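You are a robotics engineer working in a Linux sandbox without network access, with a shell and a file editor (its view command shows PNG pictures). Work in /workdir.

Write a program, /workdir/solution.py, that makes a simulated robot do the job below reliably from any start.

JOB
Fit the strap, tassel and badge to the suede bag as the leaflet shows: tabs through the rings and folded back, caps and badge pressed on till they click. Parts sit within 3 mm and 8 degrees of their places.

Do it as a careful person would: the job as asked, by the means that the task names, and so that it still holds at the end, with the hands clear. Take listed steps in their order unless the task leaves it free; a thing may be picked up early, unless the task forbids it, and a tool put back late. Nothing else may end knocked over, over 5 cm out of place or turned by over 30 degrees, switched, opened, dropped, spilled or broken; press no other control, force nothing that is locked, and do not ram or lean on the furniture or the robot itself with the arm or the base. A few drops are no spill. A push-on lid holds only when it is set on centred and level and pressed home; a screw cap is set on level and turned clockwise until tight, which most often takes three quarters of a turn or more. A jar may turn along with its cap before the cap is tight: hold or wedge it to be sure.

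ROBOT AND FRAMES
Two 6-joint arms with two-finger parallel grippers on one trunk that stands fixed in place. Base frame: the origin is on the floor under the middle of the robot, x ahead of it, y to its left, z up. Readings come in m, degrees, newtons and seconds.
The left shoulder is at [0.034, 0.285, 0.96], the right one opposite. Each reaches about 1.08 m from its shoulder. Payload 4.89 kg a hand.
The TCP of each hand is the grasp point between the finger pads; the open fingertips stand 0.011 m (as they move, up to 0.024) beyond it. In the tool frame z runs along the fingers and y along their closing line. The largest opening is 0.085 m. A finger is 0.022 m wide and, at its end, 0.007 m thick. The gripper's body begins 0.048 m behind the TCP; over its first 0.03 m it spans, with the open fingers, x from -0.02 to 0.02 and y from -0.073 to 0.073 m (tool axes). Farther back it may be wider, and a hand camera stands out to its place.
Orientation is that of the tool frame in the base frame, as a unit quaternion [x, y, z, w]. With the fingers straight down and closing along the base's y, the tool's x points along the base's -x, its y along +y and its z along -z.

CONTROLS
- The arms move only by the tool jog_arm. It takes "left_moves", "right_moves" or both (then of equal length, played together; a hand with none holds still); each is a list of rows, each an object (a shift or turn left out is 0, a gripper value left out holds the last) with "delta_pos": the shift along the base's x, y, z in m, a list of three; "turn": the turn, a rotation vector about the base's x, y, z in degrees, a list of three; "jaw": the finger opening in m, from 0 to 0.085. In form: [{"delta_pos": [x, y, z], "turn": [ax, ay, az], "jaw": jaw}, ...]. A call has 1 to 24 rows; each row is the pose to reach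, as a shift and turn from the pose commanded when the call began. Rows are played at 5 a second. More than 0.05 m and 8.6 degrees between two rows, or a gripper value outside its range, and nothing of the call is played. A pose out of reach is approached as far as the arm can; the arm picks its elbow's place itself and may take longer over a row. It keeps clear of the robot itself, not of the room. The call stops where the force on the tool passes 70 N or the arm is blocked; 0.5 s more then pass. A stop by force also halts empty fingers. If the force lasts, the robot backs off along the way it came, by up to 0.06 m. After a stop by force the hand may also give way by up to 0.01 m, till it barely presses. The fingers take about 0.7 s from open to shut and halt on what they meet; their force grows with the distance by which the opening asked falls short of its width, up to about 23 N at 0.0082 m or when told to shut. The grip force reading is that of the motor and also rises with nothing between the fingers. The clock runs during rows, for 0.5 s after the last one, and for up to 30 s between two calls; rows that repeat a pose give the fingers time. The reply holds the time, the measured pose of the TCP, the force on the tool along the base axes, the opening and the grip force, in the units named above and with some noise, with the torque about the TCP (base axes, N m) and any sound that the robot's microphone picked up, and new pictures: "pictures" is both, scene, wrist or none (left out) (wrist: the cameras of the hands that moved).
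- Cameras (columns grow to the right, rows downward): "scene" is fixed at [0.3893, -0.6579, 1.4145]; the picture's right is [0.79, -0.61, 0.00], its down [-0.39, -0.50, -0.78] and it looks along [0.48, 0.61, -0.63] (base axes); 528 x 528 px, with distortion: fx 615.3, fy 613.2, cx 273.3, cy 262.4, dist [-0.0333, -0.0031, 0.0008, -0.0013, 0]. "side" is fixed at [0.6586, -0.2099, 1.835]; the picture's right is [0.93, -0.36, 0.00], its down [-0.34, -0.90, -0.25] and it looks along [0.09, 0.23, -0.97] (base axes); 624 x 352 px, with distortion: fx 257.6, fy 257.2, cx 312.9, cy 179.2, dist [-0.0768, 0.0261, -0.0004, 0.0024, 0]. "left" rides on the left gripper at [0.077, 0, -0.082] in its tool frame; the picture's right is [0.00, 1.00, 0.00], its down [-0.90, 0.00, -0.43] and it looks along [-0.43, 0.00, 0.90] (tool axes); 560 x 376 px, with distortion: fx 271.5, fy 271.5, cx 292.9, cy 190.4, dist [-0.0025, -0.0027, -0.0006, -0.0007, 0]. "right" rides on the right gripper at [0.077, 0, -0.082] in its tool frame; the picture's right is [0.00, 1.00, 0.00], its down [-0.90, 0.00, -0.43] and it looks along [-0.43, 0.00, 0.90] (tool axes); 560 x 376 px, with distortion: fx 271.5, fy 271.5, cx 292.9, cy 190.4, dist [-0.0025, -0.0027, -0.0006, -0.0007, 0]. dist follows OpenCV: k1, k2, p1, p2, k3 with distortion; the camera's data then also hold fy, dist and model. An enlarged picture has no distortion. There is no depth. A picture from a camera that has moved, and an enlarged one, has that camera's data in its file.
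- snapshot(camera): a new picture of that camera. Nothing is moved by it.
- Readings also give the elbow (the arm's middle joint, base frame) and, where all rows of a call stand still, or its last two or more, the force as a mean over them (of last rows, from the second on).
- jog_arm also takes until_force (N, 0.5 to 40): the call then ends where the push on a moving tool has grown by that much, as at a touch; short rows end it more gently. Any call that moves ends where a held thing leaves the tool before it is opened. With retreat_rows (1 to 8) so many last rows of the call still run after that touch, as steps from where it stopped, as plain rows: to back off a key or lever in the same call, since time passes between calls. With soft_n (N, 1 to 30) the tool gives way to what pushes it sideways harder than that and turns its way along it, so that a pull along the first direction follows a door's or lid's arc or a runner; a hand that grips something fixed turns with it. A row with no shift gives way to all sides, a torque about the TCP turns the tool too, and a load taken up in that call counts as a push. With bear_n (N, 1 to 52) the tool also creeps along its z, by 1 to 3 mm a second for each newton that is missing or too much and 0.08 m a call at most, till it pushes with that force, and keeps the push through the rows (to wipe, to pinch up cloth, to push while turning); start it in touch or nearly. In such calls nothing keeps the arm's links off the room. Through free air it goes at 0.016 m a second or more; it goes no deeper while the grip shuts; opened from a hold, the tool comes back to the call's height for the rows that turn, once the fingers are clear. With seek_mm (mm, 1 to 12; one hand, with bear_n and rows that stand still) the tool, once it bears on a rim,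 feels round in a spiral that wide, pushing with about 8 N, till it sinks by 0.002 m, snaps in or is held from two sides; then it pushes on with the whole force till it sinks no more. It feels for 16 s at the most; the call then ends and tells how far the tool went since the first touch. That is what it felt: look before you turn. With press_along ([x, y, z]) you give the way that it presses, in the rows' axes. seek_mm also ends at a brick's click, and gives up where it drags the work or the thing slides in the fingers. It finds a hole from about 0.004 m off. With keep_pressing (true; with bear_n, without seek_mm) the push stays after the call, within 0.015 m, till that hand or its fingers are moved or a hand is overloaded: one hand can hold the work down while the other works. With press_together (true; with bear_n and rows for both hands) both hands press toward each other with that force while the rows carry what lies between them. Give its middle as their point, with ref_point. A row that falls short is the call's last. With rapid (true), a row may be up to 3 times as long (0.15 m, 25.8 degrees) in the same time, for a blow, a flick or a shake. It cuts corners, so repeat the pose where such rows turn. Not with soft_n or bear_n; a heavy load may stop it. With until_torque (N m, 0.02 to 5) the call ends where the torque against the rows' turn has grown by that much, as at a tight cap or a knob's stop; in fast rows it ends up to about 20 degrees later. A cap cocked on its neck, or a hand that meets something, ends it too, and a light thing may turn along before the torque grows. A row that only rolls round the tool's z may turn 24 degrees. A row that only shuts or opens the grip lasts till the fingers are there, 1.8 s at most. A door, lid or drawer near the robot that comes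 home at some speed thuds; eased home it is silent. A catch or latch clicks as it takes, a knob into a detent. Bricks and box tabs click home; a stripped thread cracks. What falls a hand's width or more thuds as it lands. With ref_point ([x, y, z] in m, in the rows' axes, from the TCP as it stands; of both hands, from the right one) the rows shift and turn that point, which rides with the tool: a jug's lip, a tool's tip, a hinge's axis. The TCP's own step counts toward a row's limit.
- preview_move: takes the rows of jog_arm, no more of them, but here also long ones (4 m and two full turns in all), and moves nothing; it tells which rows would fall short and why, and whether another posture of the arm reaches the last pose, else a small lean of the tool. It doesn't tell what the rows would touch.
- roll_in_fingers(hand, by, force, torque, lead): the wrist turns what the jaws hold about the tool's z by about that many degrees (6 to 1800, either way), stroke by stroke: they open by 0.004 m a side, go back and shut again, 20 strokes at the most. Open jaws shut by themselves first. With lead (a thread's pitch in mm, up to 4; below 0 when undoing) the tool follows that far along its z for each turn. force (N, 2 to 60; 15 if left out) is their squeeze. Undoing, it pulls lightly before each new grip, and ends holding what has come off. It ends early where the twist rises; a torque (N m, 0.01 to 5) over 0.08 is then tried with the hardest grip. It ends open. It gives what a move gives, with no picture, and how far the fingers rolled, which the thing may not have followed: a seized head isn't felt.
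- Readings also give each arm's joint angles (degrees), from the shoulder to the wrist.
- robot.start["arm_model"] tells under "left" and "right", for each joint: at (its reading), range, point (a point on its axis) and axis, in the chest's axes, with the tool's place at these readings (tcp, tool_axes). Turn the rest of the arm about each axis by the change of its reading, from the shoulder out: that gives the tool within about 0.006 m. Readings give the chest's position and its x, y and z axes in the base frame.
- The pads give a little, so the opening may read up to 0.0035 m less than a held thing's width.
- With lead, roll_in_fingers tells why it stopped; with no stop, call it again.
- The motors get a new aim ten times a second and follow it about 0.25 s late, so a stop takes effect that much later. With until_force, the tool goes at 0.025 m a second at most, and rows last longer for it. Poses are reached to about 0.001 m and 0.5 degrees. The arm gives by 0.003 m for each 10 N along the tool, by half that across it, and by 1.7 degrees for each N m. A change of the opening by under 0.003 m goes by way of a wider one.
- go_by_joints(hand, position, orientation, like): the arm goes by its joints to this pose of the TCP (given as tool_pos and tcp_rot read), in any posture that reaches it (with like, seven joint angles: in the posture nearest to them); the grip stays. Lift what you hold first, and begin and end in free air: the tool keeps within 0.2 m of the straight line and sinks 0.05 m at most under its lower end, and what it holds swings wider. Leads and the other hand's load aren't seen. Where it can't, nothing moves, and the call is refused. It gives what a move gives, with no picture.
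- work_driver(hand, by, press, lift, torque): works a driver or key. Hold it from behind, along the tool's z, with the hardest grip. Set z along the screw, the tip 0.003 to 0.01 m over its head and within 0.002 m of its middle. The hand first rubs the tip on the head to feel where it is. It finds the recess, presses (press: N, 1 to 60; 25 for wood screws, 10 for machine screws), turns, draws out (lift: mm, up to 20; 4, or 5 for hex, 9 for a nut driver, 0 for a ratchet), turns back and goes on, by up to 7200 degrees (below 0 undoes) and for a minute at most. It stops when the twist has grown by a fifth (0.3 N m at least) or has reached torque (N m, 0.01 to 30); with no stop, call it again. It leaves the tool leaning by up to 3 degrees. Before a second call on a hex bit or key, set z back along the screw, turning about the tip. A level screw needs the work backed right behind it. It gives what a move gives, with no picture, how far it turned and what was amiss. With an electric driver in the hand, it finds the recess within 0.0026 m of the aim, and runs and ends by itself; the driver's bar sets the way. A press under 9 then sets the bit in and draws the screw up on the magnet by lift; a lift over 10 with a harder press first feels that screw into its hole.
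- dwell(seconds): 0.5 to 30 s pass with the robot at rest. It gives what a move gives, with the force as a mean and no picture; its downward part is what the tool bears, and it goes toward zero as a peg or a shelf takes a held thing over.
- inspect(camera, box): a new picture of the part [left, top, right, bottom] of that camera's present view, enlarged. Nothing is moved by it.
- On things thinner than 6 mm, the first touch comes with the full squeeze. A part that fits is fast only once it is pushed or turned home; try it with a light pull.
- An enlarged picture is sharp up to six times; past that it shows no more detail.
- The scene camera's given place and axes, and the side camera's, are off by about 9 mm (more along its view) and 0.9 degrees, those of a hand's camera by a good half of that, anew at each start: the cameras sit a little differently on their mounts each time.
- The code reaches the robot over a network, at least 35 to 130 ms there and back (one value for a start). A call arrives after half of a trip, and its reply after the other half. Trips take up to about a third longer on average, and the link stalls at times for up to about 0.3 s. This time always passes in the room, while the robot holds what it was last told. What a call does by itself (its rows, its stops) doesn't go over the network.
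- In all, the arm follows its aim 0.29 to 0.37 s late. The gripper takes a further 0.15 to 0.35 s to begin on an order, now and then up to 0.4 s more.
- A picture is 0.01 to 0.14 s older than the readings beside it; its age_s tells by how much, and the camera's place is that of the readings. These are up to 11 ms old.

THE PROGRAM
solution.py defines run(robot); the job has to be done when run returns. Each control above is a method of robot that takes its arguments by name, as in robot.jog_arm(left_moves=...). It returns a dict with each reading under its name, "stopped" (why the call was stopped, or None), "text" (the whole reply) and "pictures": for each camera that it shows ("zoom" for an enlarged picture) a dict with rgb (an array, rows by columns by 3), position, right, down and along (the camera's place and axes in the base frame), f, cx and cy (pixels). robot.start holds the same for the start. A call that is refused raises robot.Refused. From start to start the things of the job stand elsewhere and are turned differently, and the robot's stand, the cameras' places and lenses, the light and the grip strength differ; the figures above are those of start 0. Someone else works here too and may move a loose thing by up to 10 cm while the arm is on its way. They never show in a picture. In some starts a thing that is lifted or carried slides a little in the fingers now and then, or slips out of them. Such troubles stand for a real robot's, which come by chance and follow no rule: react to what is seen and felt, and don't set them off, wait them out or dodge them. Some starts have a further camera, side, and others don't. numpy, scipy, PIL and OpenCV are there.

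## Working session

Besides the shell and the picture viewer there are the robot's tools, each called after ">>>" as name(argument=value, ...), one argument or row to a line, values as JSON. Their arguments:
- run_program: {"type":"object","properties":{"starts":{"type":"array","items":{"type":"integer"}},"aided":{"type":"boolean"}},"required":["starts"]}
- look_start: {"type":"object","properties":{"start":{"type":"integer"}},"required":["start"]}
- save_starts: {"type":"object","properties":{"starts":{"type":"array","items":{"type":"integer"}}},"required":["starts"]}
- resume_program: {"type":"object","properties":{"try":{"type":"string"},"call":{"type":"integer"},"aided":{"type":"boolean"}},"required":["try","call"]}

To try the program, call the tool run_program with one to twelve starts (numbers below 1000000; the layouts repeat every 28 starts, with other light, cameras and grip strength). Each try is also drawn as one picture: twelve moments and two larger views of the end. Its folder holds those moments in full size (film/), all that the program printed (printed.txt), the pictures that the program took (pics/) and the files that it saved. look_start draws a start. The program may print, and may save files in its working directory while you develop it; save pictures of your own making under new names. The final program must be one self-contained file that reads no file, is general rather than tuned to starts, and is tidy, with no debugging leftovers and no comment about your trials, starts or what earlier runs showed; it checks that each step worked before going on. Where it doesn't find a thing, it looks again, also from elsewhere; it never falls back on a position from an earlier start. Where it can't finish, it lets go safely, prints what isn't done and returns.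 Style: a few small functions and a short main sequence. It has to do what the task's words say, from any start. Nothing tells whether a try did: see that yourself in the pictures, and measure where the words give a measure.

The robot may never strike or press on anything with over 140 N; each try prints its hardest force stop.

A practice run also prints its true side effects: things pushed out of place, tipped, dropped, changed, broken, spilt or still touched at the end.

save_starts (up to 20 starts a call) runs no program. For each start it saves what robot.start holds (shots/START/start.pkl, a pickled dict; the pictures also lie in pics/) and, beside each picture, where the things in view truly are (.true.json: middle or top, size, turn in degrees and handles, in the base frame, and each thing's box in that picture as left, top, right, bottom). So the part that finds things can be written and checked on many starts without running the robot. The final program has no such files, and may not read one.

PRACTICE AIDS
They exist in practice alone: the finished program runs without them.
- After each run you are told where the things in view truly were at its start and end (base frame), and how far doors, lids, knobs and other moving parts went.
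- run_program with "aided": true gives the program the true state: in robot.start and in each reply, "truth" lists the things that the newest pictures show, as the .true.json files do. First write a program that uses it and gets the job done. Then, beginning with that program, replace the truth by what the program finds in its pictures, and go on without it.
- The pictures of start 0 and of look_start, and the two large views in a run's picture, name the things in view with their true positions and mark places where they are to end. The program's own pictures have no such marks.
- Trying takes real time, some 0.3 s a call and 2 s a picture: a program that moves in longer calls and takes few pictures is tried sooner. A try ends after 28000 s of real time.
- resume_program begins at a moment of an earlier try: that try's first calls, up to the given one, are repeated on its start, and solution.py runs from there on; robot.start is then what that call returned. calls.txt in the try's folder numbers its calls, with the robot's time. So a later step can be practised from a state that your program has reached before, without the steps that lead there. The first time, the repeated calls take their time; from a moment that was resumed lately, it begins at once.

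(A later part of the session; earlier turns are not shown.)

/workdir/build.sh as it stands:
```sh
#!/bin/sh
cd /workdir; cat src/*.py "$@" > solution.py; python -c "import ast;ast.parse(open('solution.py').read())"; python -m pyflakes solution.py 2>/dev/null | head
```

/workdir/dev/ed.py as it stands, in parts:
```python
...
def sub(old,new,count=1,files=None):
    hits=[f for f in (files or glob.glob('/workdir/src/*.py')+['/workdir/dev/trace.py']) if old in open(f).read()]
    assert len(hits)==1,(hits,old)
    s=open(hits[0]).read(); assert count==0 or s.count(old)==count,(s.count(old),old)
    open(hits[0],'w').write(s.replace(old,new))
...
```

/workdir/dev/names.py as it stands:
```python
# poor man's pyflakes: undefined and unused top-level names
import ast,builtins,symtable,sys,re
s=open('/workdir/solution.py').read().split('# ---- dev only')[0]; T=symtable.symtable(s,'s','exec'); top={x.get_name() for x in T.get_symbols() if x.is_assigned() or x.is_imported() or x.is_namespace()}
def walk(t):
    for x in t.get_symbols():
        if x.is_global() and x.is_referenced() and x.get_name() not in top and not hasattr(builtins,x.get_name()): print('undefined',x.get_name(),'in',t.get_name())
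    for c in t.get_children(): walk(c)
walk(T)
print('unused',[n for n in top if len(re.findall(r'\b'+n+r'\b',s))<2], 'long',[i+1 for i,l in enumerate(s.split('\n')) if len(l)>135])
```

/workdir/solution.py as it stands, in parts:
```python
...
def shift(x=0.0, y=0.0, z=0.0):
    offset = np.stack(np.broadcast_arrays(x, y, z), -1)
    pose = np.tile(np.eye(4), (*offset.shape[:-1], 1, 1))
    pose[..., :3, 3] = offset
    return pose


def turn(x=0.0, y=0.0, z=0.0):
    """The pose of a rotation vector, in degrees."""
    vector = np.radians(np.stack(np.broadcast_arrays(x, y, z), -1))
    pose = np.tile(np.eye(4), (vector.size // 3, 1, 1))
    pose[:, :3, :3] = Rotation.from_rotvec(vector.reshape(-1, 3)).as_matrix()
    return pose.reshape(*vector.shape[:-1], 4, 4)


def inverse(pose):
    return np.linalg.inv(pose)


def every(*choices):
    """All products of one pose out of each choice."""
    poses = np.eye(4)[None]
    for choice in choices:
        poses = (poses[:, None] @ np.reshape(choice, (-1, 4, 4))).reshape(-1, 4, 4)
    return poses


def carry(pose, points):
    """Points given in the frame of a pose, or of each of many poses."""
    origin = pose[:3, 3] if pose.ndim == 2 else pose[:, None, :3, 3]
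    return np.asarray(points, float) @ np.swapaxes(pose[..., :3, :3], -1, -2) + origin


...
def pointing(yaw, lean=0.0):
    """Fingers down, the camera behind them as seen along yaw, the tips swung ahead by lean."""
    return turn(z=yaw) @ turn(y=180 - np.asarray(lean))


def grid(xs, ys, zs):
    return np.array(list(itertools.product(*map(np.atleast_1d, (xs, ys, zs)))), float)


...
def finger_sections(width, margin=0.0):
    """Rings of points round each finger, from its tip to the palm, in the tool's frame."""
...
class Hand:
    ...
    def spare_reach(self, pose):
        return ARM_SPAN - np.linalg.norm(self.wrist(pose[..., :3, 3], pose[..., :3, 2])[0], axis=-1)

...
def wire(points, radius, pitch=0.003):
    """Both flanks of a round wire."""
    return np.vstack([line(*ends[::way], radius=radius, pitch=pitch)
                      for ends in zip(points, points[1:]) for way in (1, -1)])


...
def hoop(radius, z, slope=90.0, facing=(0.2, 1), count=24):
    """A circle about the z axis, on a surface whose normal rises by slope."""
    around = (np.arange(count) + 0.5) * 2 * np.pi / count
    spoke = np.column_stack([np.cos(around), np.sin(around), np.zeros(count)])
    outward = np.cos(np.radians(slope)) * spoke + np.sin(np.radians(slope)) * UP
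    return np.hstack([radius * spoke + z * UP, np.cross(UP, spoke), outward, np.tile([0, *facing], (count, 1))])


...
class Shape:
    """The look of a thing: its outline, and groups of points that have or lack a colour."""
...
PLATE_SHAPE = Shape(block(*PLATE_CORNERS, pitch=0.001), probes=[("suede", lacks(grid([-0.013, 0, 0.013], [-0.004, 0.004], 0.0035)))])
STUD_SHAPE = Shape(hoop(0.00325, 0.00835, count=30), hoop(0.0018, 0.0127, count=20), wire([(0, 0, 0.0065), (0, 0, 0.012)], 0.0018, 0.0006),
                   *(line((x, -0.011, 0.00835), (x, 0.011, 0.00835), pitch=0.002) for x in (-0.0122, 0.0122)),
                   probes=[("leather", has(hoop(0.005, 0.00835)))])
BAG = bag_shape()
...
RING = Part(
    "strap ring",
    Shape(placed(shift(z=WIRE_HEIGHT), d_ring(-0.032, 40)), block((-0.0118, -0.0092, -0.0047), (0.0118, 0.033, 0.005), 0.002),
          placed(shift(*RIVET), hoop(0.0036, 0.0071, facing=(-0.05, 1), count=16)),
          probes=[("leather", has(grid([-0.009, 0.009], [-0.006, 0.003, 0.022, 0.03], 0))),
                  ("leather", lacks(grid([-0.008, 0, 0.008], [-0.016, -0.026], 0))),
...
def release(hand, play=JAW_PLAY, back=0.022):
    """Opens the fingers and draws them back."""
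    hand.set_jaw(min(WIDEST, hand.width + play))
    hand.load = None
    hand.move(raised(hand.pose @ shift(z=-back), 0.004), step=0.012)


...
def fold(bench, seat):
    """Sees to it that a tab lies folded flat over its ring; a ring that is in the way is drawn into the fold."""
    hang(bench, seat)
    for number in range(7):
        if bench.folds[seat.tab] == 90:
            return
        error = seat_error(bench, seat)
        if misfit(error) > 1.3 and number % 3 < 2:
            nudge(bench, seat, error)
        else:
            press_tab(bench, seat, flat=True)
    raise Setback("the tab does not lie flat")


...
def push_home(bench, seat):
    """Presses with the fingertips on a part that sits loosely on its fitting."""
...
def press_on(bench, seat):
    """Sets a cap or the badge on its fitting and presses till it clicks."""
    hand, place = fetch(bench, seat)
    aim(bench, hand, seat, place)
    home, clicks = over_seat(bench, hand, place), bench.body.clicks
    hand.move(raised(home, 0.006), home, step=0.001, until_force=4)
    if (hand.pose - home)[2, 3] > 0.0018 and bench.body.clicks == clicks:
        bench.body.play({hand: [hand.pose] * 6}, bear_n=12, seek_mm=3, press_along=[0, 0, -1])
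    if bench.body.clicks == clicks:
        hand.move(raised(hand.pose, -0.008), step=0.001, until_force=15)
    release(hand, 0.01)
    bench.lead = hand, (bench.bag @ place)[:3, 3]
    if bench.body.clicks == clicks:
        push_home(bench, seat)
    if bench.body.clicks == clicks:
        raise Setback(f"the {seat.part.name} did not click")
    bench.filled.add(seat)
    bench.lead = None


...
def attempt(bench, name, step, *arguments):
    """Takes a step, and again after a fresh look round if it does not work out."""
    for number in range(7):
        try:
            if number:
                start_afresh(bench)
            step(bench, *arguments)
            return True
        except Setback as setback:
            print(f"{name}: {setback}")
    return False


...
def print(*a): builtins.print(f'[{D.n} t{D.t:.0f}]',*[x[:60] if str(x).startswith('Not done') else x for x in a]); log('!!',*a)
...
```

```bash
cd /workdir && cat src/g_handling.py src/g_rolling.py src/h_layout.py
```

```text
# ---------------------------------------------------------------- taking and putting down

# A part in the fingers: the tool's pose in the part's frame, and the opening.
Load = namedtuple("Load", "part grip width")
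LEANS = np.array([-60, -52, -44, -36, -28, -21, -14, -7, 0, 7, 14, 21, 28, 36, 44, 52, 60])
JAW_PLAY, STRAP_HEADROOM = 0.016, 0.1


def loads_for(hand, pose, part, hold):
    """The grips of one hold that are within reach and give the pads enough to bear on, with their costs."""
    frame = pose @ hold.frame
    slope = np.degrees(np.arcsin(frame[2, 1].clip(-1, 1)))
    lean, offset, depth = np.tile(grid(LEANS, np.arange(-8, 9, 2) / 1000, np.array([0, 1, 2, 3, 4, 6, 9]) / 1000).T, 2)
    side = np.repeat([0, 180], len(lean) // 2)
    tips = shift(*frame[:3, 3]) @ turn(z=heading(frame)) @ turn(x=slope) @ pointing(side, lean) @ shift(offset, 0, depth)
    across, _, beyond_tip = carry(inverse(tips) @ frame, hold.contact).T
    cover = np.mean(np.clip(-np.maximum(np.abs(across) - 0.0105, beyond_tip) / 0.001 + 0.5, 0, 1), 0)
    tools = tips @ shift(z=-tip_length(hold.width))
    costs = (0.004 * np.abs(lean) + (lean / 55) ** 2 + 2 * (1 - cover) + 25 * np.abs(offset) + 0.025 * abs(slope) + 5 * hold.width
             + 0.0006 * np.abs(hand.roll(tools) - hand.roll(hand.pose)))
    above_sole = carry(tools, finger_sections(hold.width)[0][0] * (1, 0, 1))[..., 2].min(1) > carry(pose, part.hull)[:, 2].min() - 0.003
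    fit = (cover > 0.45) & above_sole & hand.reaches(tools) & hand.reaches(raised(tools, 0.03)) & (abs(slope) < 42)
    return inverse(pose) @ tools[fit], costs[fit]


def crowding(plans, tools, hull):
    """A price for how near the hand comes to obstacles at each pose."""
    prices, near = np.zeros(len(tools)), np.ones(len(tools), bool)
    for heights, price in plans:
        near[near] = clearance(heights, tools[near], hull) < 0.0005
        prices[near] = price
    return prices


def priced_plans(bench, but):
    """Plans of the obstacles with ever less margin, each with the price of touching it."""
    plans = [(bench.obstacles(margin, but), price) for margin, price in ((0.006, 0.25), (0.004, 0.5), (0.002, 1.5), (0, 3))]
    return [*plans, (-widened(-plans[-1][0], CELL), np.inf)]


def ways_to_hold(bench, hand, part, pose, but=None):
    """The costs and loads of the ways in which a hand can take a part as it lies, the best first."""
    plans, ways = priced_plans(bench, but), []
    for hold in part.holds:
        grips, costs = loads_for(hand, pose, part, hold)
        costs += crowding(plans, pose @ grips, hand_hull(hold.width, hold.width + JAW_PLAY))
        costs += 2 * hidden(bench, hand, raised(pose @ grips, 0.015), pose[:3, 3])
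        ways += [(cost, Load(part, grip, hold.width)) for cost, grip in zip(costs, grips) if cost < np.inf]
    return sorted(ways, key=lambda way: way[0])


def way_to_seat(bench, hand, seat, pose, ways):
    """The best load with which the hand can also bring the part to its seat, and the part's pose on the bag."""
    places, plans = every(seat.pose, seat.part.twins), priced_plans(bench, seat)[:3]
    best = np.inf, None, None
    for batch in itertools.takewhile(lambda batch: batch[0][0] < best[0] and tilt(pose) < 60, batches(ways, 100)):
        grips, width = np.array([load.grip for _, load in batch]), max(load.width for _, load in batch)
        tools = bench.bag @ places @ grips[:, None]
        turned = hand.roll(pose @ grips)[:, None] - hand.roll(tools)
        costs = np.array([cost for cost, _ in batch])[:, None] + 0.0006 * np.abs(turned)
        if seat.tab:
            costs += 0.8 * (grips[:, None, 1, 0] > 0)
        if seat.part is RING:
            wound = np.abs(winding_after(bench.lay, (hand, grips[:, None], pose, bench.bag @ places)))
            costs += np.where(wound < 180, 0, np.inf if bench.filled else (wound - 180) / 90)
        fit = (costs < best[0]) & hand.reaches(tools, 0.01) & hand.reaches(raised(tools, 0.08 if seat.tab else 0.02), 0.01)
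        prices = crowding(plans, tools[fit], hand_hull(batch[0][1].width, width + 0.01))
        costs[fit] += np.where(prices < plans[-1][1], prices, np.inf)
        costs[~fit] = np.inf
        way, twin = np.unravel_index(costs.argmin(), costs.shape)
        best = min(best, (costs[way, twin], batch[way][1], places[twin]), key=lambda choice: choice[0])
    return best[1:]


def squeezed(load, width):
    """A load once the fingers have closed to a width. The pads may have squared the part up to another hold."""
    if abs(width - load.width) < 0.003:
        return load
    for hold in load.part.holds:
        frame = inverse(load.grip) @ hold.frame
        if abs(width - hold.width) < 0.002 and abs(frame[1, 1]) > 0.6:
            squaring = Rotation.align_vectors([[0, np.sign(frame[1, 1]), 0]], [frame[:3, 1]])[0].as_rotvec(degrees=True)
            frame = shift(*frame[:3, 3] * (1, 0, 1)) @ turn(*squaring) @ shift(*-frame[:3, 3]) @ frame
            return Load(load.part, hold.frame @ inverse(frame), hold.width)
    raise Setback(f"the fingers did not close on the {load.part.name} as meant")


def take(bench, hand, pose, load):
    """Closes the fingers on a part, after a last look from just above it."""
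    part = load.part
    travel(bench, hand, raised(pose @ load.grip, 0.03), load.width + JAW_PLAY, 0.07 if part is RING else 0.018)
    score, pose = refit(part, [hand.look(pose[:3, 3], 0.035 + size_of(part))], pose, (0.01, 0.01, 0, 0, 0, 1))
    if score < 0.6 * LEAST_LIKENESS:
        raise Setback(f"the {part.name} is no longer where it was")
    goal = pose @ load.grip
    for height, within in ((0.012, 0.002), (0.003, 0.001), (0, 0.0007)):
        hand.ease(raised(goal, height), within, until_force=4)
    if gap(hand.pose, goal) > 0.0025:
        raise Setback(f"something keeps the fingers from the {part.name}")
    hand.set_jaw(0)
    ahead, _, deeper = (inverse(goal) @ hand.pose)[:3, 3]
    hand.load = squeezed(load._replace(grip=load.grip @ shift(ahead, 0, deeper)), hand.width)
    bench.note_lying(part, pose, False)


def release(hand, play=JAW_PLAY, back=0.022):
    """Opens the fingers and draws them back."""
    hand.set_jaw(min(WIDEST, hand.width + play))
    hand.load = None
    hand.move(raised(hand.pose @ shift(z=-back), 0.004), step=0.012)


def check_grip(hand, view):
    """Measures how the part sits in the fingers, as far as one picture shows it: across the line of sight."""
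    part, pose = hand.load.part, view.tool @ inverse(hand.load.grip)
    x, _, z = carry(inverse(view.tool), pose[:3, 3]) - hand.mount[:3, 3]
    axes = view.tool @ turn(y=np.degrees(np.arctan2(x, z)))
    seeds = shift(*np.outer(axes[:3, 0], np.arange(-8, 9) / 1000)) @ pose
    firm = search(part.shape, [view], seeds, (0.001, 0.0003, 0, 0.1, 0.1, 0.1), 0.001, 0.0002, axes)
    swung = search(part.shape, [view], seeds, (0.003, 0.0003, 0, 1, 5, 1), 0.002, 0.0002, axes)
    score, pose = swung if swung[0] > 1.2 * firm[0] else firm
    if score < 0.5 * LEAST_LIKENESS:
        raise Setback(f"the {part.name} does not sit well in the fingers")
    hand.load = hand.load._replace(grip=inverse(pose) @ view.tool)


def way_to_right(bench, hand, pose, ways):
    """A load and a pose to put the part down in, as nearly face up as the hand can turn it at one go."""
    part, ways = ways[0][1].part, ways[:3000]
    grips = np.array([load.grip for _, load in ways])
    angles = np.arange(-170, 181, 10)
    attitudes = np.concatenate([turn(x=angles), turn(y=angles)])
    ups, hull = attitudes[:, 2, :3].T, hand_hull(ways[0][1].width, ways[0][1].width + JAW_PLAY)
    sole = np.min(part.hull @ ups, 0)
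    drop = (sole - np.vstack([np.min(carry(batch, hull) @ ups, 1) for batch in batches(grips, 200)])).clip(0)
    lean = np.degrees(np.arccos(np.clip(-grips[:, :3, 2] @ ups, -1, 1)))
    costs = (np.array([cost for cost, _ in ways])[:, None] + (lean / 55) ** 2 + 150 * drop + np.where(lean > 66, np.inf, 0)
             + np.interp(tilt(attitudes), [0, 25, 40, 60, 90, 110, 180], [0, 0.2, 0.8, 4, 4, 6, 12]))
    spot, heights = bench.free_spot(hand, pose[:3, 3]), bench.obstacles(0.008)
    yaws, best = np.arange(-180, 180, 10), (np.inf, None, None)
    for way, attitude in zip(*np.unravel_index(np.argsort(costs, None)[:1500], costs.shape)):
        if costs[way, attitude] >= best[0]:
            break
        lift = drop[way, attitude] - sole[attitude] + 0.001
        places = raised(shift(*spot), lift) @ turn(z=heading(pose) + yaws) @ attitudes[attitude]
        totals = costs[way, attitude] + 0.0005 * np.abs(yaws)
        fit = (totals < best[0]) & hand.reaches(places @ grips[way], 0.015)
        fit[fit] = clearance(heights, places[fit] @ grips[way], hull) > 0.0005
        if fit.any():
            best = totals[fit].min(), ways[way][1], places[fit][totals[fit].argmin()]
    if best[1] is None:
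        raise Setback(f"there is no way to lay the {part.name} down better")
    return best[1:]


def put_down(bench, hand, place):
    goal = place @ hand.load.grip
    travel(bench, hand, raised(goal, 0.012), headroom=STRAP_HEADROOM if hand.load.part is RING else 0.018)
    for height in (0.003, 0):
        hand.ease(raised(goal, height), 0.001, until_force=3)
    bench.lead = hand, place[:3, 3]
    bench.note_lying(hand.load.part, place, True)
    release(hand, back=0.015 + 0.6 * size_of(hand.load.part))


def lay_aside(bench, hand, leftward=0.0):
    """Puts what a hand holds down on bare table, about so far to the left of where it is."""
    tool = hand.pose if tilt(hand.pose) > 125 else hand.rolled(hand.pose[:3, 3], -UP, hand.roll(hand.pose))
    pose = tool @ inverse(hand.load.grip)
    sole = min(carry(pose, hand.load.part.hull)[:, 2].min(), carry(tool, hand_hull(hand.width))[:, 2].min())
    spot = bench.free_spot(hand, pose[:3, 3] + (0, leftward, 0))
    swing = turn(z=wrapped(bearing(spot - hand.base) - bearing(pose[:3, 3] - hand.base)))
    put_down(bench, hand, shift(*spot) @ swing @ shift(*-pose[:2, 3], -sole) @ pose)


def find_hold(bench, part):
    """A hand that sees a loose part of a kind, how that part lies, and the ways to take it."""
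    hand, pose = locate(bench, part)
    if gap(pose, bench.board) < 0.18:
        track_board(bench, hand.look())
    ways = ways_to_hold(bench, hand, part, pose)
    if not ways:
        bench.duds.append((pose @ part.heart)[:3, 3])
        raise Astray(f"the fingers cannot get at the {part.name}")
    return hand, pose, ways


def fetch(bench, seat):
    """Finds a part for a seat, lays it face up if need be and picks it up.
    Returns the hand and the pose that the part is to have on the bag."""
    for _ in range(5):
        hand, pose, ways = find_hold(bench, seat.part)
        load, place = way_to_seat(bench, hand, seat, pose, ways)
        if load:
            take(bench, hand, pose, load)
            return hand, place
        load, place = way_to_right(bench, hand, pose, ways)
        take(bench, hand, pose, load)
        put_down(bench, hand, place)
    raise Setback(f"the {seat.part.name} will not lie face up")


# ---------------------------------------------------------------- rolling a strap ring over between the hands

# The right hand pinches the ring's bar, and the left one takes the leather end back by its sides.
PINCHES = [Load(RING, shift(0.009, -0.039, WIRE_HEIGHT) @ pointing(90, 90) @ turn(z=side), 0.004) for side in (90, -90)]
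RING_GRIP = shift(0, 0.016, -0.003) @ pointing(90, -7) @ shift(z=-tip_length(0.024))


def way_to_roll(bench, seat, pose, ways):
    """The loads of the left and the right hand, and the ring's poses before and after the roll that does most good."""
    hand, helper = bench.body.hands
    point = carry(bench.bag, (0, 0.22, 0.16))
    stand, approach = shift(*point) @ turn(z=bearing(point - helper.base) - 90) @ turn(x=-25), RING_GRIP @ shift(z=-0.08)
    stand = hand.drawn_in(stand @ approach) @ inverse(approach)
    offers, best = stand @ turn(y=np.arange(0, 360, 10)), (np.inf,)
    ways = [(cost + 20 * max(load.grip[1, 2] - 0.05, 0), load) for cost, load in ways]
    for (cost, load), pinch, flip in itertools.product(sorted(ways, key=lambda way: way[0])[:60], PINCHES, (0, 180)):
        tools, end = offers @ load.grip, stand @ turn(y=flip)
        wound = winding_after(bench.lay, (hand, load.grip, pose, offers), (helper, pinch.grip, offers, end),
                              (hand, RING_GRIP, stand, bench.bag @ seat.pose))
        costs = (cost + 0.01 * np.abs(np.abs(wound) - flip) + flip / 180 + ((180 - tilt(tools)) / 30) ** 2
                 + 0.05 * (np.abs(helper.roll(offers @ pinch.grip)) - 120).clip(0))
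        costs[~(hand.reaches(tools) & helper.reaches(offers @ pinch.grip))] = np.inf
        best = min(best, (costs.min(), load, pinch, offers[costs.argmin()], end), key=lambda choice: choice[0])
    if best[0] == np.inf:
        raise Setback("there is no way to roll the strap ring over")
    return best[1:]


def hand_over(giver, taker, load):
    """One hand takes the ring out of the other, after a look from both."""
    ready = giver.held @ load.grip @ shift(z=-0.045)
    expect_arrival(taker, taker.move(ready, jaw=load.width + 0.025), ready)
    views = [hand.look(giver.held[:3, 3], 0.1) for hand in (giver, taker)]
    seeds = every(giver.held @ RING.heart, turn(*grid([-20, 0, 20], [-40, -20, 0, 20, 40], [-30, -15, 0, 15, 30]).T), inverse(RING.heart))
    score, pose = search(RING.shape, views, scattered(seeds, 0.003, 0.003, [-0.003, 0, 0.003]), LOOSE, 0.002, 0.0003)
    if score < 0.5 * LEAST_LIKENESS:
        raise Setback("the strap ring does not sit well in the fingers")
    for back, within in ((0.012, 0.002), (0, 0.0007)):
        taker.ease(pose @ load.grip @ shift(z=-back), within, until_force=4)
    taker.set_jaw(0)
    if abs(taker.width - load.width) > 0.003:
        release(taker, back=0.045)
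        raise Setback("the strap ring did not pass from hand to hand")
    taker.load = load
    release(giver, back=0.045)


def roll_over(bench, seat):
    """Passes the ring in the left hand to the right one and back, till it is face up and its strap is not twisted."""
    hand, helper = bench.body.hands
    for _ in range(4):
        pose = hand.held
        load, pinch, offer, end = way_to_roll(bench, seat, pose, [(0, hand.load)])
        travel(bench, hand, offer @ load.grip, headroom=STRAP_HEADROOM)
        hand_over(hand, helper, pinch)
        expect_arrival(helper, helper.move(end @ pinch.grip), end @ pinch.grip)
        hand_over(helper, hand, Load(RING, turn(y=180 * (tilt(end) > 90)) @ RING_GRIP, 0.024))
        if bench.lay:
            wound = winding_after(bench.lay, (hand, load.grip, pose, offer), (helper, pinch.grip, offer, end))
            bench.lay = bench.lay._replace(winding=wound)
        view = hand.look(end[:3, 3], 0.1)
        check_grip(hand, view)
        as_meant, reversed_ = likeness(RING.shape, [view], hand.held @ turn(y=[0, 180]), 0.0005)
        if reversed_ > as_meant:
            hand.load, bench.lay = hand.load._replace(grip=turn(y=180) @ hand.load.grip), None
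        if tilt(hand.held) < 90 and abs(winding_after(bench.lay, (hand, hand.load.grip, hand.held, bench.bag @ seat.pose))) < 180:
            return
    raise Setback("the strap ring will not come face up")


def fetch_ring(bench, seats):
    """Finds a loose strap ring and gets it face up into the left hand. Returns the one of some seats that it belongs on."""
    hand, pose, ways = find_hold(bench, RING)
    seat = read_strap(bench, hand, pose, seats)
    if bench.filled and is_tangled(bench):
        raise Astray("the strap is too tangled to follow")
    load, _ = way_to_seat(bench, hand, seat, pose, ways)
    take(bench, hand, pose, load or way_to_roll(bench, seat, pose, ways)[0])
    if not load or hand.width < load.width - 0.003:
        roll_over(bench, seat)
    return seat


# ---------------------------------------------------------------- laying the bag out

COARSE = CELLS[2::5, 2::5]


def shortfall(bench, bags):
    """By how much the hands fall short of the seats, with the bag at each pose."""
    left, right = bench.body.hands
    needs = [(left, seat.pose @ shift(0, 0.015, 0.1), 0) for seat in RING_SEATS]
    needs += [(left, raised(tab.studs[0], 0.06), 0) for tab in STRAP_TABS]
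    needs += [(right, raised(seat.pose, 0.04), 21) for seat in CAP_SEATS]
    needs += [(right, raised(seat.pose, 0.1), 0) for seat in (TASSEL_SEAT, BADGE_SEAT)]
    spare = [hand.spare_reach(shift(*np.moveaxis((bags @ pose)[..., :3, 3], -1, 0)) @ pointing(30, lean)) for hand, pose, lean in needs]
    return (0.02 - np.min(spare, 0)).clip(0)


def covered(plan, yaw):
    """The sum of a plan under the bag, for the bag at each coarse cell."""
    outline = fill_hull(np.zeros((41, 41), np.float32), carry(turn(z=yaw), BAG_CORNERS)[:, 1::-1] * 100 + 20, 1)
    return cv2.filter2D(cv2.blur(np.float32(plan), (5, 5))[2::5, 2::5], -1, outline, borderType=cv2.BORDER_REPLICATE)


def bag_path(bench, goal_yaw):
    """The cost and the poses of the bag's way to a yaw and into reach that disturbs least."""
    start_yaw = heading(bench.bag)
    yaws = np.pad(np.linspace(start_yaw, goal_yaw, int(abs(goal_yaw - start_yaw) / 7.5) + 2), 4, "edge")
    board = fill_hull(np.zeros(bench.table.shape, np.float32), plan_pixels(carry(bench.board, BOARD_CORNERS)), 1)
    things = np.float32(bench.clutter + 3 * board + 10 * (bench.tall > TABLE))
    in_the_way = widened(things, 0.008) + 5 * depth_within(~bench.table)
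    crowded = 10 * in_the_way + 1.5 * widened(np.float32(bench.clutter), 0.04)
    places = shift(*np.moveaxis(COARSE, -1, 0)) @ shift(z=BAG_TOP - TABLE)
    stretch = (0.03 - np.max([hand.spare_reach(places @ pointing(0)) for hand in bench.body.hands], 0)).clip(0)
    strides = 0.3 * np.sum(np.mgrid[-3:4, -3:4] ** 2, 0)
    apart = gap(places, bench.bag)
    totals = [np.where(apart == apart.min(), 0, 1e9)]
    for yaw in yaws[1:]:
        totals.append(ndimage.grey_erosion(totals[-1], structure=-strides) + covered(in_the_way, yaw) + 1000 * stretch)
    final = totals.pop() + covered(crowded, goal_yaw) + 1e5 * shortfall(bench, places @ turn(z=goal_yaw))
    cells = [np.array(np.unravel_index(final.argmin(), final.shape))]
    for total in reversed(totals):
        row, column = cells[0]
        before = np.pad(total, 3, constant_values=1e9)[row:row + 7, column:column + 7] + strides
        cells.insert(0, cells[0] - 3 + np.unravel_index(before.argmin(), before.shape))
    middles = ndimage.uniform_filter1d(COARSE[tuple(np.transpose(cells))], 3, 0, mode="nearest")
    return final.min() + 2 * abs(wrapped(goal_yaw)), shift(*(middles - middles[0] + bench.bag[:3, 3]).T) @ turn(z=yaws)


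def tab_pinch(bench, path):
    """The hand and its poses for leading the bag by the middle tab along as much of a path as it can."""
    pinch = MIDDLE_TAB.blade(np.clip(bench.folds[MIDDLE_TAB], -25, 25)) @ shift(z=0.015)
    options = []
    for hand, (side, lean, sideways) in itertools.product(bench.body.hands, grid([0, 180], [0, 15, -15, 30, -30], [0, 15, -15])):
        poses = path @ shift(*pinch[:3, 3]) @ turn(x=sideways) @ pointing(side, lean) @ shift(z=-0.017)
        fit = hand.reaches(raised(poses, 0.05)) & (np.abs(np.diff(hand.roll(poses), prepend=hand.roll(poses[0]))) < 50)
        count = np.cumprod(fit).sum()
        options.append((50 * count - abs(lean) - 3 * abs(sideways) + 20 * hand.spare_reach(poses).min(), hand, poses[:count]))
    return max(options, key=lambda option: option[0])[1:]


def lead_bag(bench, path):
    """Takes most of the bag's weight by its middle tab and slides it along a path."""
    hand, poses = tab_pinch(bench, path)
    if len(poses) < 2:
        raise Setback("the bag is out of reach")
    travel(bench, hand, raised(poses[0], 0.05), 0.036)
    track_bag(bench, hand.look())
    if gap(bench.bag, path[0]) > 0.006:
        raise Setback("the bag has been moved")
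    expect_arrival(hand, hand.move(poses[0], until_force=8), poses[0])
    hand.set_jaw(0)
    reply = hand.move(*raised(poses, 0.0085), poses[-1], poses[-1])
    release(hand, 0.03)
    if reply["stopped"]:
        raise Setback(f"the bag did not follow: {reply['stopped']}")


def best_path(bench):
    goals = [yaw + whole for yaw in (-10, 0, 20) for whole in (-360, 0, 360) if abs(yaw + whole - heading(bench.bag)) < 250]
    return min((bag_path(bench, goal) for goal in goals), key=lambda plan: plan[0])[1]


def clear_way(bench, path):
    """Lays aside the parts that the bag would run into along a path."""
    swept = np.zeros(bench.table.shape, np.uint8)
    for corners in carry(path, BAG_CORNERS):
        fill_hull(swept, plan_pixels(corners), 1)
    strap_in_way = np.sum(swept * bench.clutter * (CELLS[..., 1] > path[-1, 1, 3])) * CELL ** 2 > 0.0005
    swept = (widened(swept, 0.01) > 0) & bench.table & (bench.ground() < BOARD_TOP - 0.001)
    bench.clutter = bench.clutter | swept
    for hand, part in itertools.product(bench.body.hands[::-1], (CAP, TASSEL)):
        park(bench, bench.body.hands)
        for rough in sightings(bench, hand, part, 3, swept):
            pose = examine(bench, hand, part, rough)
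            if pose is not None and (ways := ways_to_hold(bench, hand, part, pose)):
                take(bench, hand, pose, ways[0][1])
                lay_aside(bench, hand, -0.1)
    bench.lead, bench.duds = None, []
    if strap_in_way and not bench.filled:
        hand, pose, ways = find_hold(bench, RING)
        take(bench, hand, pose, ways[0][1])
        lay_aside(bench, hand, 0.2)


def lay_out_bag(bench):
    """Turns the bag's top toward the strap's side, within reach of both hands."""
    for moves in range(4):
        survey(bench)
        leeway = 2 if bench.laid_out else min(moves, 1)
        if abs(heading(bench.bag) - 5) < 19 + 3 * leeway and shortfall(bench, bench.bag) < 0.001 + 0.008 * leeway:
            bench.laid_out = True
            return
        if not moves:
            clear_way(bench, best_path(bench))
            survey(bench)
        lead_bag(bench, best_path(bench))
    raise Setback("the bag is still not laid out")
```

```bash
cd /workdir && ls; ls runs 2>/dev/null | tail -12; for s in 64 70 69 47; do echo == $s; cat $(ls -d */028_start$s)/printed.txt | cut -c1-200 | head -20; done; cat dev/ed.py; cat dev/trace.py
```

```text
bak
build.sh
dev
pics
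runs
shots
solution.py
src
src_old
start0
trace.txt
v
027_start96
027_start97
028_start46
028_start47
028_start48
028_start64
028_start65
028_start69
028_start70
028_start74
028_start90
028_start93
== 64
[123 t204] hang the strap: the strap ring is no longer where it was
[154 t264] hang the strap: the strap ring is no longer where it was
[231 t382] hang the strap: no loose strap ring is to be seen
[537 t900] Strap, tassel and badge are fitted.
[537 t900] real 745 pics 196
== 70
[169 t268] hang the strap: no loose strap ring is to be seen
[437 t687] hang the tassel: the tassel is no longer where it was
[533 t835] Strap, tassel and badge are fitted.
[533 t835] real 693 pics 187
== 69
[114 t198] hang the strap: the strap ring did not pass from hand to hand
[476 t800] Strap, tassel and badge are fitted.
[476 t800] real 664 pics 158
== 47
[386 t605] press on the badge: the badge slipped out of the fingers
[471 t726] Strap, tassel and badge are fitted.
[471 t726] real 568 pics 148
import glob
def sub(old,new,count=1,files=None):
    hits=[f for f in (files or glob.glob('/workdir/src/*.py')+['/workdir/dev/trace.py']) if old in open(f).read()]
    assert len(hits)==1,(hits,old)
    s=open(hits[0]).read(); assert count==0 or s.count(old)==count,(s.count(old),old)
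    open(hits[0],'w').write(s.replace(old,new))
def fn(name,new):
    """replace a top-level def/class (or delete with '')"""
    import re
    hits=[]
    for f in glob.glob('/workdir/src/*.py'):
        s=open(f).read(); m=re.search(r'^(def|class) '+name+r'\b.*\n(?:(?: .*)?\n)*',s+'\n',re.M)
        if m: hits.append((f,s,m))
    assert len(hits)==1,(name,len(hits))
    f,s,m=hits[0]; rest=s[m.end():]; new=new.strip('\n')
    out=s[:m.start()]+(new+'\n\n\n' if new else '')+rest
    open(f,'w').write(out.rstrip('\n')+'\n')

# ---- dev only
import time, pickle, re, functools, traceback, builtins
np.set_printoptions(precision=4,suppress=True,linewidth=200)
class Dev: pass
D=Dev(); D.f=open('trace.txt','w'); D.n=0; D.t=0; D.truth=[]; D.known={}; D.views=[]; D.stack=[]; D.t0=time.time(); D.bench=None; D.part='cap'; D.res=[]
def log(*a): builtins.print(f'{D.n} t{D.t:.0f}',' '*len(D.stack),*a,file=D.f,flush=True)
def print(*a): builtins.print(f'[{D.n} t{D.t:.0f}]',*[x[:60] if str(x).startswith('Not done') else x for x in a]); log('!!',*a)
def mm(v): return '('+' '.join(f'{1000*x:.1f}' for x in v)+')'
def ps(P): return f'{mm(P[:3,3])}y{heading(P):.1f}t{tilt(P):.0f}'
def fmt(r):
    if isinstance(r,np.ndarray) and r.shape==(4,4): return ps(r)
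    if isinstance(r,Load): return f'Load[{mm(r.grip[:3,3])} z{r.grip[:3,2].round(2)} x{r.grip[:3,0].round(1)} w{r.width}]'
    if isinstance(r,Hand): return r.side
    if isinstance(r,(Seat,Tab,Part)): return r.name
    if isinstance(r,(float,np.floating)): return f'{r:.3f}'
    if isinstance(r,tuple): return ' '.join(map(fmt,r))
    if isinstance(r,(list,np.ndarray)): return f'n={len(r)}'
    return '' if r is None or isinstance(r,(Bench,View,Shape)) else str(r)[:40]
class Spy:
    def __init__(s,robot): s._r=robot; s.start=robot.start; s.Refused=robot.Refused; D.truth=robot.start.get('truth',[])
    def __getattr__(s,name):
        def f(**k):
            r=getattr(s._r,name)(**k); D.n+=1; D.t=r.get('t',D.t); D.truth=r.get('truth',D.truth)
            if 't' in r:
                ex=[re.sub(r'the force on the tool changed.*','F',l)[:110] for l in r['text'].split('\n') if not l.startswith(('left_','right_','chest','t:','left joints','right joints'))]
                for h in ('left','right'):
                    if h+'_moves' in k and (ex or np.abs(r[h+'_contact_force']).max()>2.2 or 'delta_pos' not in k[h+'_moves'][0] and k[h+'_moves'][0]['jaw']==0): log('.',h[0],mm(r[h+'_tool_pos']),'F',r[h+'_contact_force'],'w',r[h+'_width'],*ex)
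                for h in D.bench.body.hands if D.bench else ():
                    if h.side+'_moves' in k and h.load: D.part=h.load.part.name
            return r
        return f
def tpose(t): return shift(*t['centre'])@turn(z=t.get('yaw',0))
def tbag():
    for t in D.truth:
        if 'bag' in t['name']: D.known['bag']=at_height(tpose(t)@shift(y=-0.005),BAG_TOP)
    return D.known.get('bag')
def tnear(name,p):
    c=[t for t in D.truth if name in t['name']]
    if not c: return ''
    t=min(c,key=lambda t:np.linalg.norm(t['centre']-p)); return f"TRUE d{mm(t['centre']-p)}y{t.get('yaw')}t{t.get('tilt')}"
def ident(P):
    for v in D.views[::-1]:
        for t in v['truth']:
            if 'own_corners' in t: return 'LRRL'[np.linalg.norm(t['own_corners']-carry(P,(0,.02,0)),axis=1).argmin()]
    return '?'
def trel(*names):
    B=D.bench.bag if D.bench.bag is not None else tbag()
    if B is None: return ''
    o=[]
    for t in D.truth:
        q=carry(inverse(B),t['centre'])
        if any(n in t['name'] for n in names) and np.abs(q).max()<0.2: o.append(f"{t['name'][:9]} {t['now']}" if 'now' in t else f"{t['name'].split()[-1]} {mm(q)}y{wrapped(t.get('yaw',0)-heading(B)):.0f}t{t.get('tilt')}")
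    return 'TRUE '+'; '.join(o) if o else ''
def traced(name,enter=False,extra=None):
    fn=globals()[name]
    @functools.wraps(fn)
    def g(*a,**k):
        if enter: log('>',name,*map(fmt,a))
        D.stack.append(name)
        try: r=fn(*a,**k)
        finally: D.stack.pop()
        if not enter or extra or r is not None: log(name,fmt(r),extra(r,*a) if extra else '')
        return r
    globals()[name]=g
_look=Hand.look
def look(self,*a):
    v=_look(self,*a); log('look',self.side[0],'pic',len(D.views))
    D.views.append(dict(n=D.n,side=self.side,tool=v.tool,focal=v.focal,centre=v.centre,width=self.width,mount=self.mount,cast=self.cast,stack=list(D.stack),truth=D.truth,bag=D.bench.bag,board=D.bench.board,load=self.load and (self.load.part.name,self.load.grip))); return v
Hand.look=look
_play=Body.play
def play(self,routes,*a,**k):
    o={h:h.pose for h in routes}; r=_play(self,routes,*a,**k)
    for h,p in routes.items(): D.res.append((D.n,h.side,len(p),gap(o[h],p[-1]),gap(p[-2],p[-1]) if len(p)>1 else 0,(h.pose-p[-1])[:3,3],bool(r['stopped']),list(D.stack)))
    return r
Body.play=play
_search=search
def search(*a,**k):
    r=_search(*a,**k)
    if D.stack and D.stack[-1] in('check_grip','track_bag','track_board','calibrate','take','seat_error','aim','push_home','hand_over'): log('search',f'{r[0]:.2f}',ps(inverse(a[1][0].tool)@r[1]) if D.stack[-1]=='check_grip' else ps(r[1]))
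    return r
_lk=likeness
def likeness(*a):
    r=_lk(*a)
    if D.stack and D.stack[-1]=='roll_over': log('faces',r)
    return r
def install():
    G=globals(); state=lambda r,b,s,*a: trel(s.part.name,*(['tab'] if s.tab else []))
    for n,e,x in (('survey',False,lambda r,b: ps(b.bag)+trel('bag')),('calibrate',False,lambda r,b,h: mm((inverse(MOUNT)@h.mount)[:3,3])+ps(b.bag)+trel('bag')),
        ('lead_bag',True,lambda r,b,p:'goal '+ps(p[-1])),('track_bag',False,lambda r,b,v:trel('bag')),('track_board',False,lambda r,b,v:tnear('board',b.board[:3,3])),('measure_fold',False,lambda *a:trel('tab')),
        ('fit_lying',False,lambda r,p,*a:tnear(p.name,r[1][:3,3])),('examine',False,None),('ways_to_hold',False,None),('way_to_seat',False,None),('way_to_right',False,None),('take',True,None),
        ('check_grip',False,lambda r,h,v:tnear(h.load.part.name,(v.tool@inverse(h.load.grip))[:3,3])),('put_down',True,lambda r,b,h,p:tnear(D.part,p[:3,3])),('let_go',True,None),('clear_way',True,None),('lay_aside',True,None),
        ('thread',True,None),('fold',True,None),('press_on',True,state),('seat_error',False,state),('nudge',True,None),('push_home',True,None),('shake_out',True,None),('aim',False,None),('read_strap',False,lambda r,b,h,p,s:f'{b.lay and (round(b.lay.winding),mm(carry(inverse(b.bag),b.lay.links[17,:3,3])))} TRUE '+ident(p)),('roll_over',True,lambda r,b,s:b.lay and b.lay.winding),('way_to_roll',False,None),('hand_over',True,None),('spread_strap',True,None),('follow_strap',False,lambda r,*a:f'{a[3].name[18:23]} {winding(r[1]):.0f}'),('press_tab',False,lambda r,b,s:b.folds[s.tab])):
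        if n in G: traced(n,e,x)
    _init=Bench.__init__
    def init(self,robot): _init(self,robot); D.bench=self
    Bench.__init__=init
    _attempt=attempt
    def att(bench,name,*a):
        pickle.dump(dict(name=name,hands={h.side:(h.mount,h.cast,h.offset,{k:v for k,v in h.lens.items()}) for h in bench.body.hands},bag=bench.bag,folds=list(bench.folds.values()),filled=[s.name for s in bench.filled]),open(f'state{D.n}.pkl','wb'))
        log('=====',name)
        if D.stop and D.stop in name: return False
        return _attempt(bench,name,*a)
    G['attempt']=att
D.stop=None; D.main=run
def run(robot):
    install()
    try: D.main(Spy(robot))
    except Exception: print(traceback.format_exc()[-400:] if "Exception: done" not in traceback.format_exc() else "")
    finally: pickle.dump(D.res,open('res.pkl','wb')); pickle.dump(D.views,open('views.pkl','wb')); print('real',round(time.time()-D.t0),'pics',len(D.views))
```

```bash
cd /workdir/dev && cat > e1.py <<'EOF'
from ed import *
sub('''STUD_SHAPE = Shape(hoop(0.00325, 0.00835, count=30), hoop(0.0018, 0.0127, count=20), wire([(0, 0, 0.0065), (0, 0, 0.012)], 0.0018, 0.0006),
''','''STUD_SHAPE = Shape(hoop(0.00325, 0.00835, count=30), hoop(0.0018, 0.0127, count=20),
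                   wire([(0, 0, 0.0065), (0, 0, 0.012)], 0.0018, 0.0006),
''')
sub('''    seeds = every(giver.held @ RING.heart, turn(*grid([-20, 0, 20], [-40, -20, 0, 20, 40], [-30, -15, 0, 15, 30]).T), inverse(RING.heart))
''','''    swings = turn(*grid([-20, 0, 20], [-40, -20, 0, 20, 40], [-30, -15, 0, 15, 30]).T)
    seeds = every(giver.held @ RING.heart, swings, inverse(RING.heart))
''')
sub('''    above_sole = carry(tools, finger_sections(hold.width)[0][0] * (1, 0, 1))[..., 2].min(1) > carry(pose, part.hull)[:, 2].min() - 0.003
''','''    lowest = carry(tools, finger_sections(hold.width)[0][0] * (1, 0, 1))[..., 2].min(1)
    above_sole = lowest > carry(pose, part.hull)[:, 2].min() - 0.003
''')
sub('''    spare = [hand.spare_reach(shift(*np.moveaxis((bags @ pose)[..., :3, 3], -1, 0)) @ pointing(30, lean)) for hand, pose, lean in needs]
''','''    spare = [hand.spare_reach(shift(*np.moveaxis((bags @ pose)[..., :3, 3], -1, 0)) @ pointing(30, lean))
             for hand, pose, lean in needs]
''')
sub('''    release(hand, 0.01)
    bench.lead = hand, (bench.bag @ place)[:3, 3]
    if bench.body.clicks == clicks:
        push_home(bench, seat)
''','''    pressed_home = bench.body.clicks > clicks
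    release(hand, 0.01)
    bench.lead = hand, (bench.bag @ place)[:3, 3]
    if not pressed_home:
        push_home(bench, seat)
''')
sub('''    for number in range(7):
        try:''','''    for number in range(9):
        try:''')
sub("except Setback as setback:","except (Setback, ValueError) as setback:")
EOF
python e1.py && cd .. && ./build.sh && cd dev && python names.py; grep -n -i "trial\|debug\|start [0-9]\|earlier run\|TODO" ../solution.py | head; cat > ../dev/check.py <<'EOF'
print("placeholder")
EOF
ls ../runs/028_start47; tail -30 ../runs/028_start47/printed.txt | cut -c1-250
```

```text
unused [] long []
calls.txt
film
film.png
pics
printed.txt
res.pkl
solution.py
state0.pkl
state150.pkl
state156.pkl
state16.pkl
state161.pkl
state193.pkl
state198.pkl
state203.pkl
state227.pkl
state254.pkl
state281.pkl
state3.pkl
state311.pkl
state336.pkl
state341.pkl
state343.pkl
state367.pkl
state461.pkl
state463.pkl
state468.pkl
state58.pkl
state9.pkl
trace.txt
views.pkl
[386 t605] press on the badge: the badge slipped out of the fingers
[471 t726] Strap, tassel and badge are fitted.
[471 t726] real 568 pics 148
```

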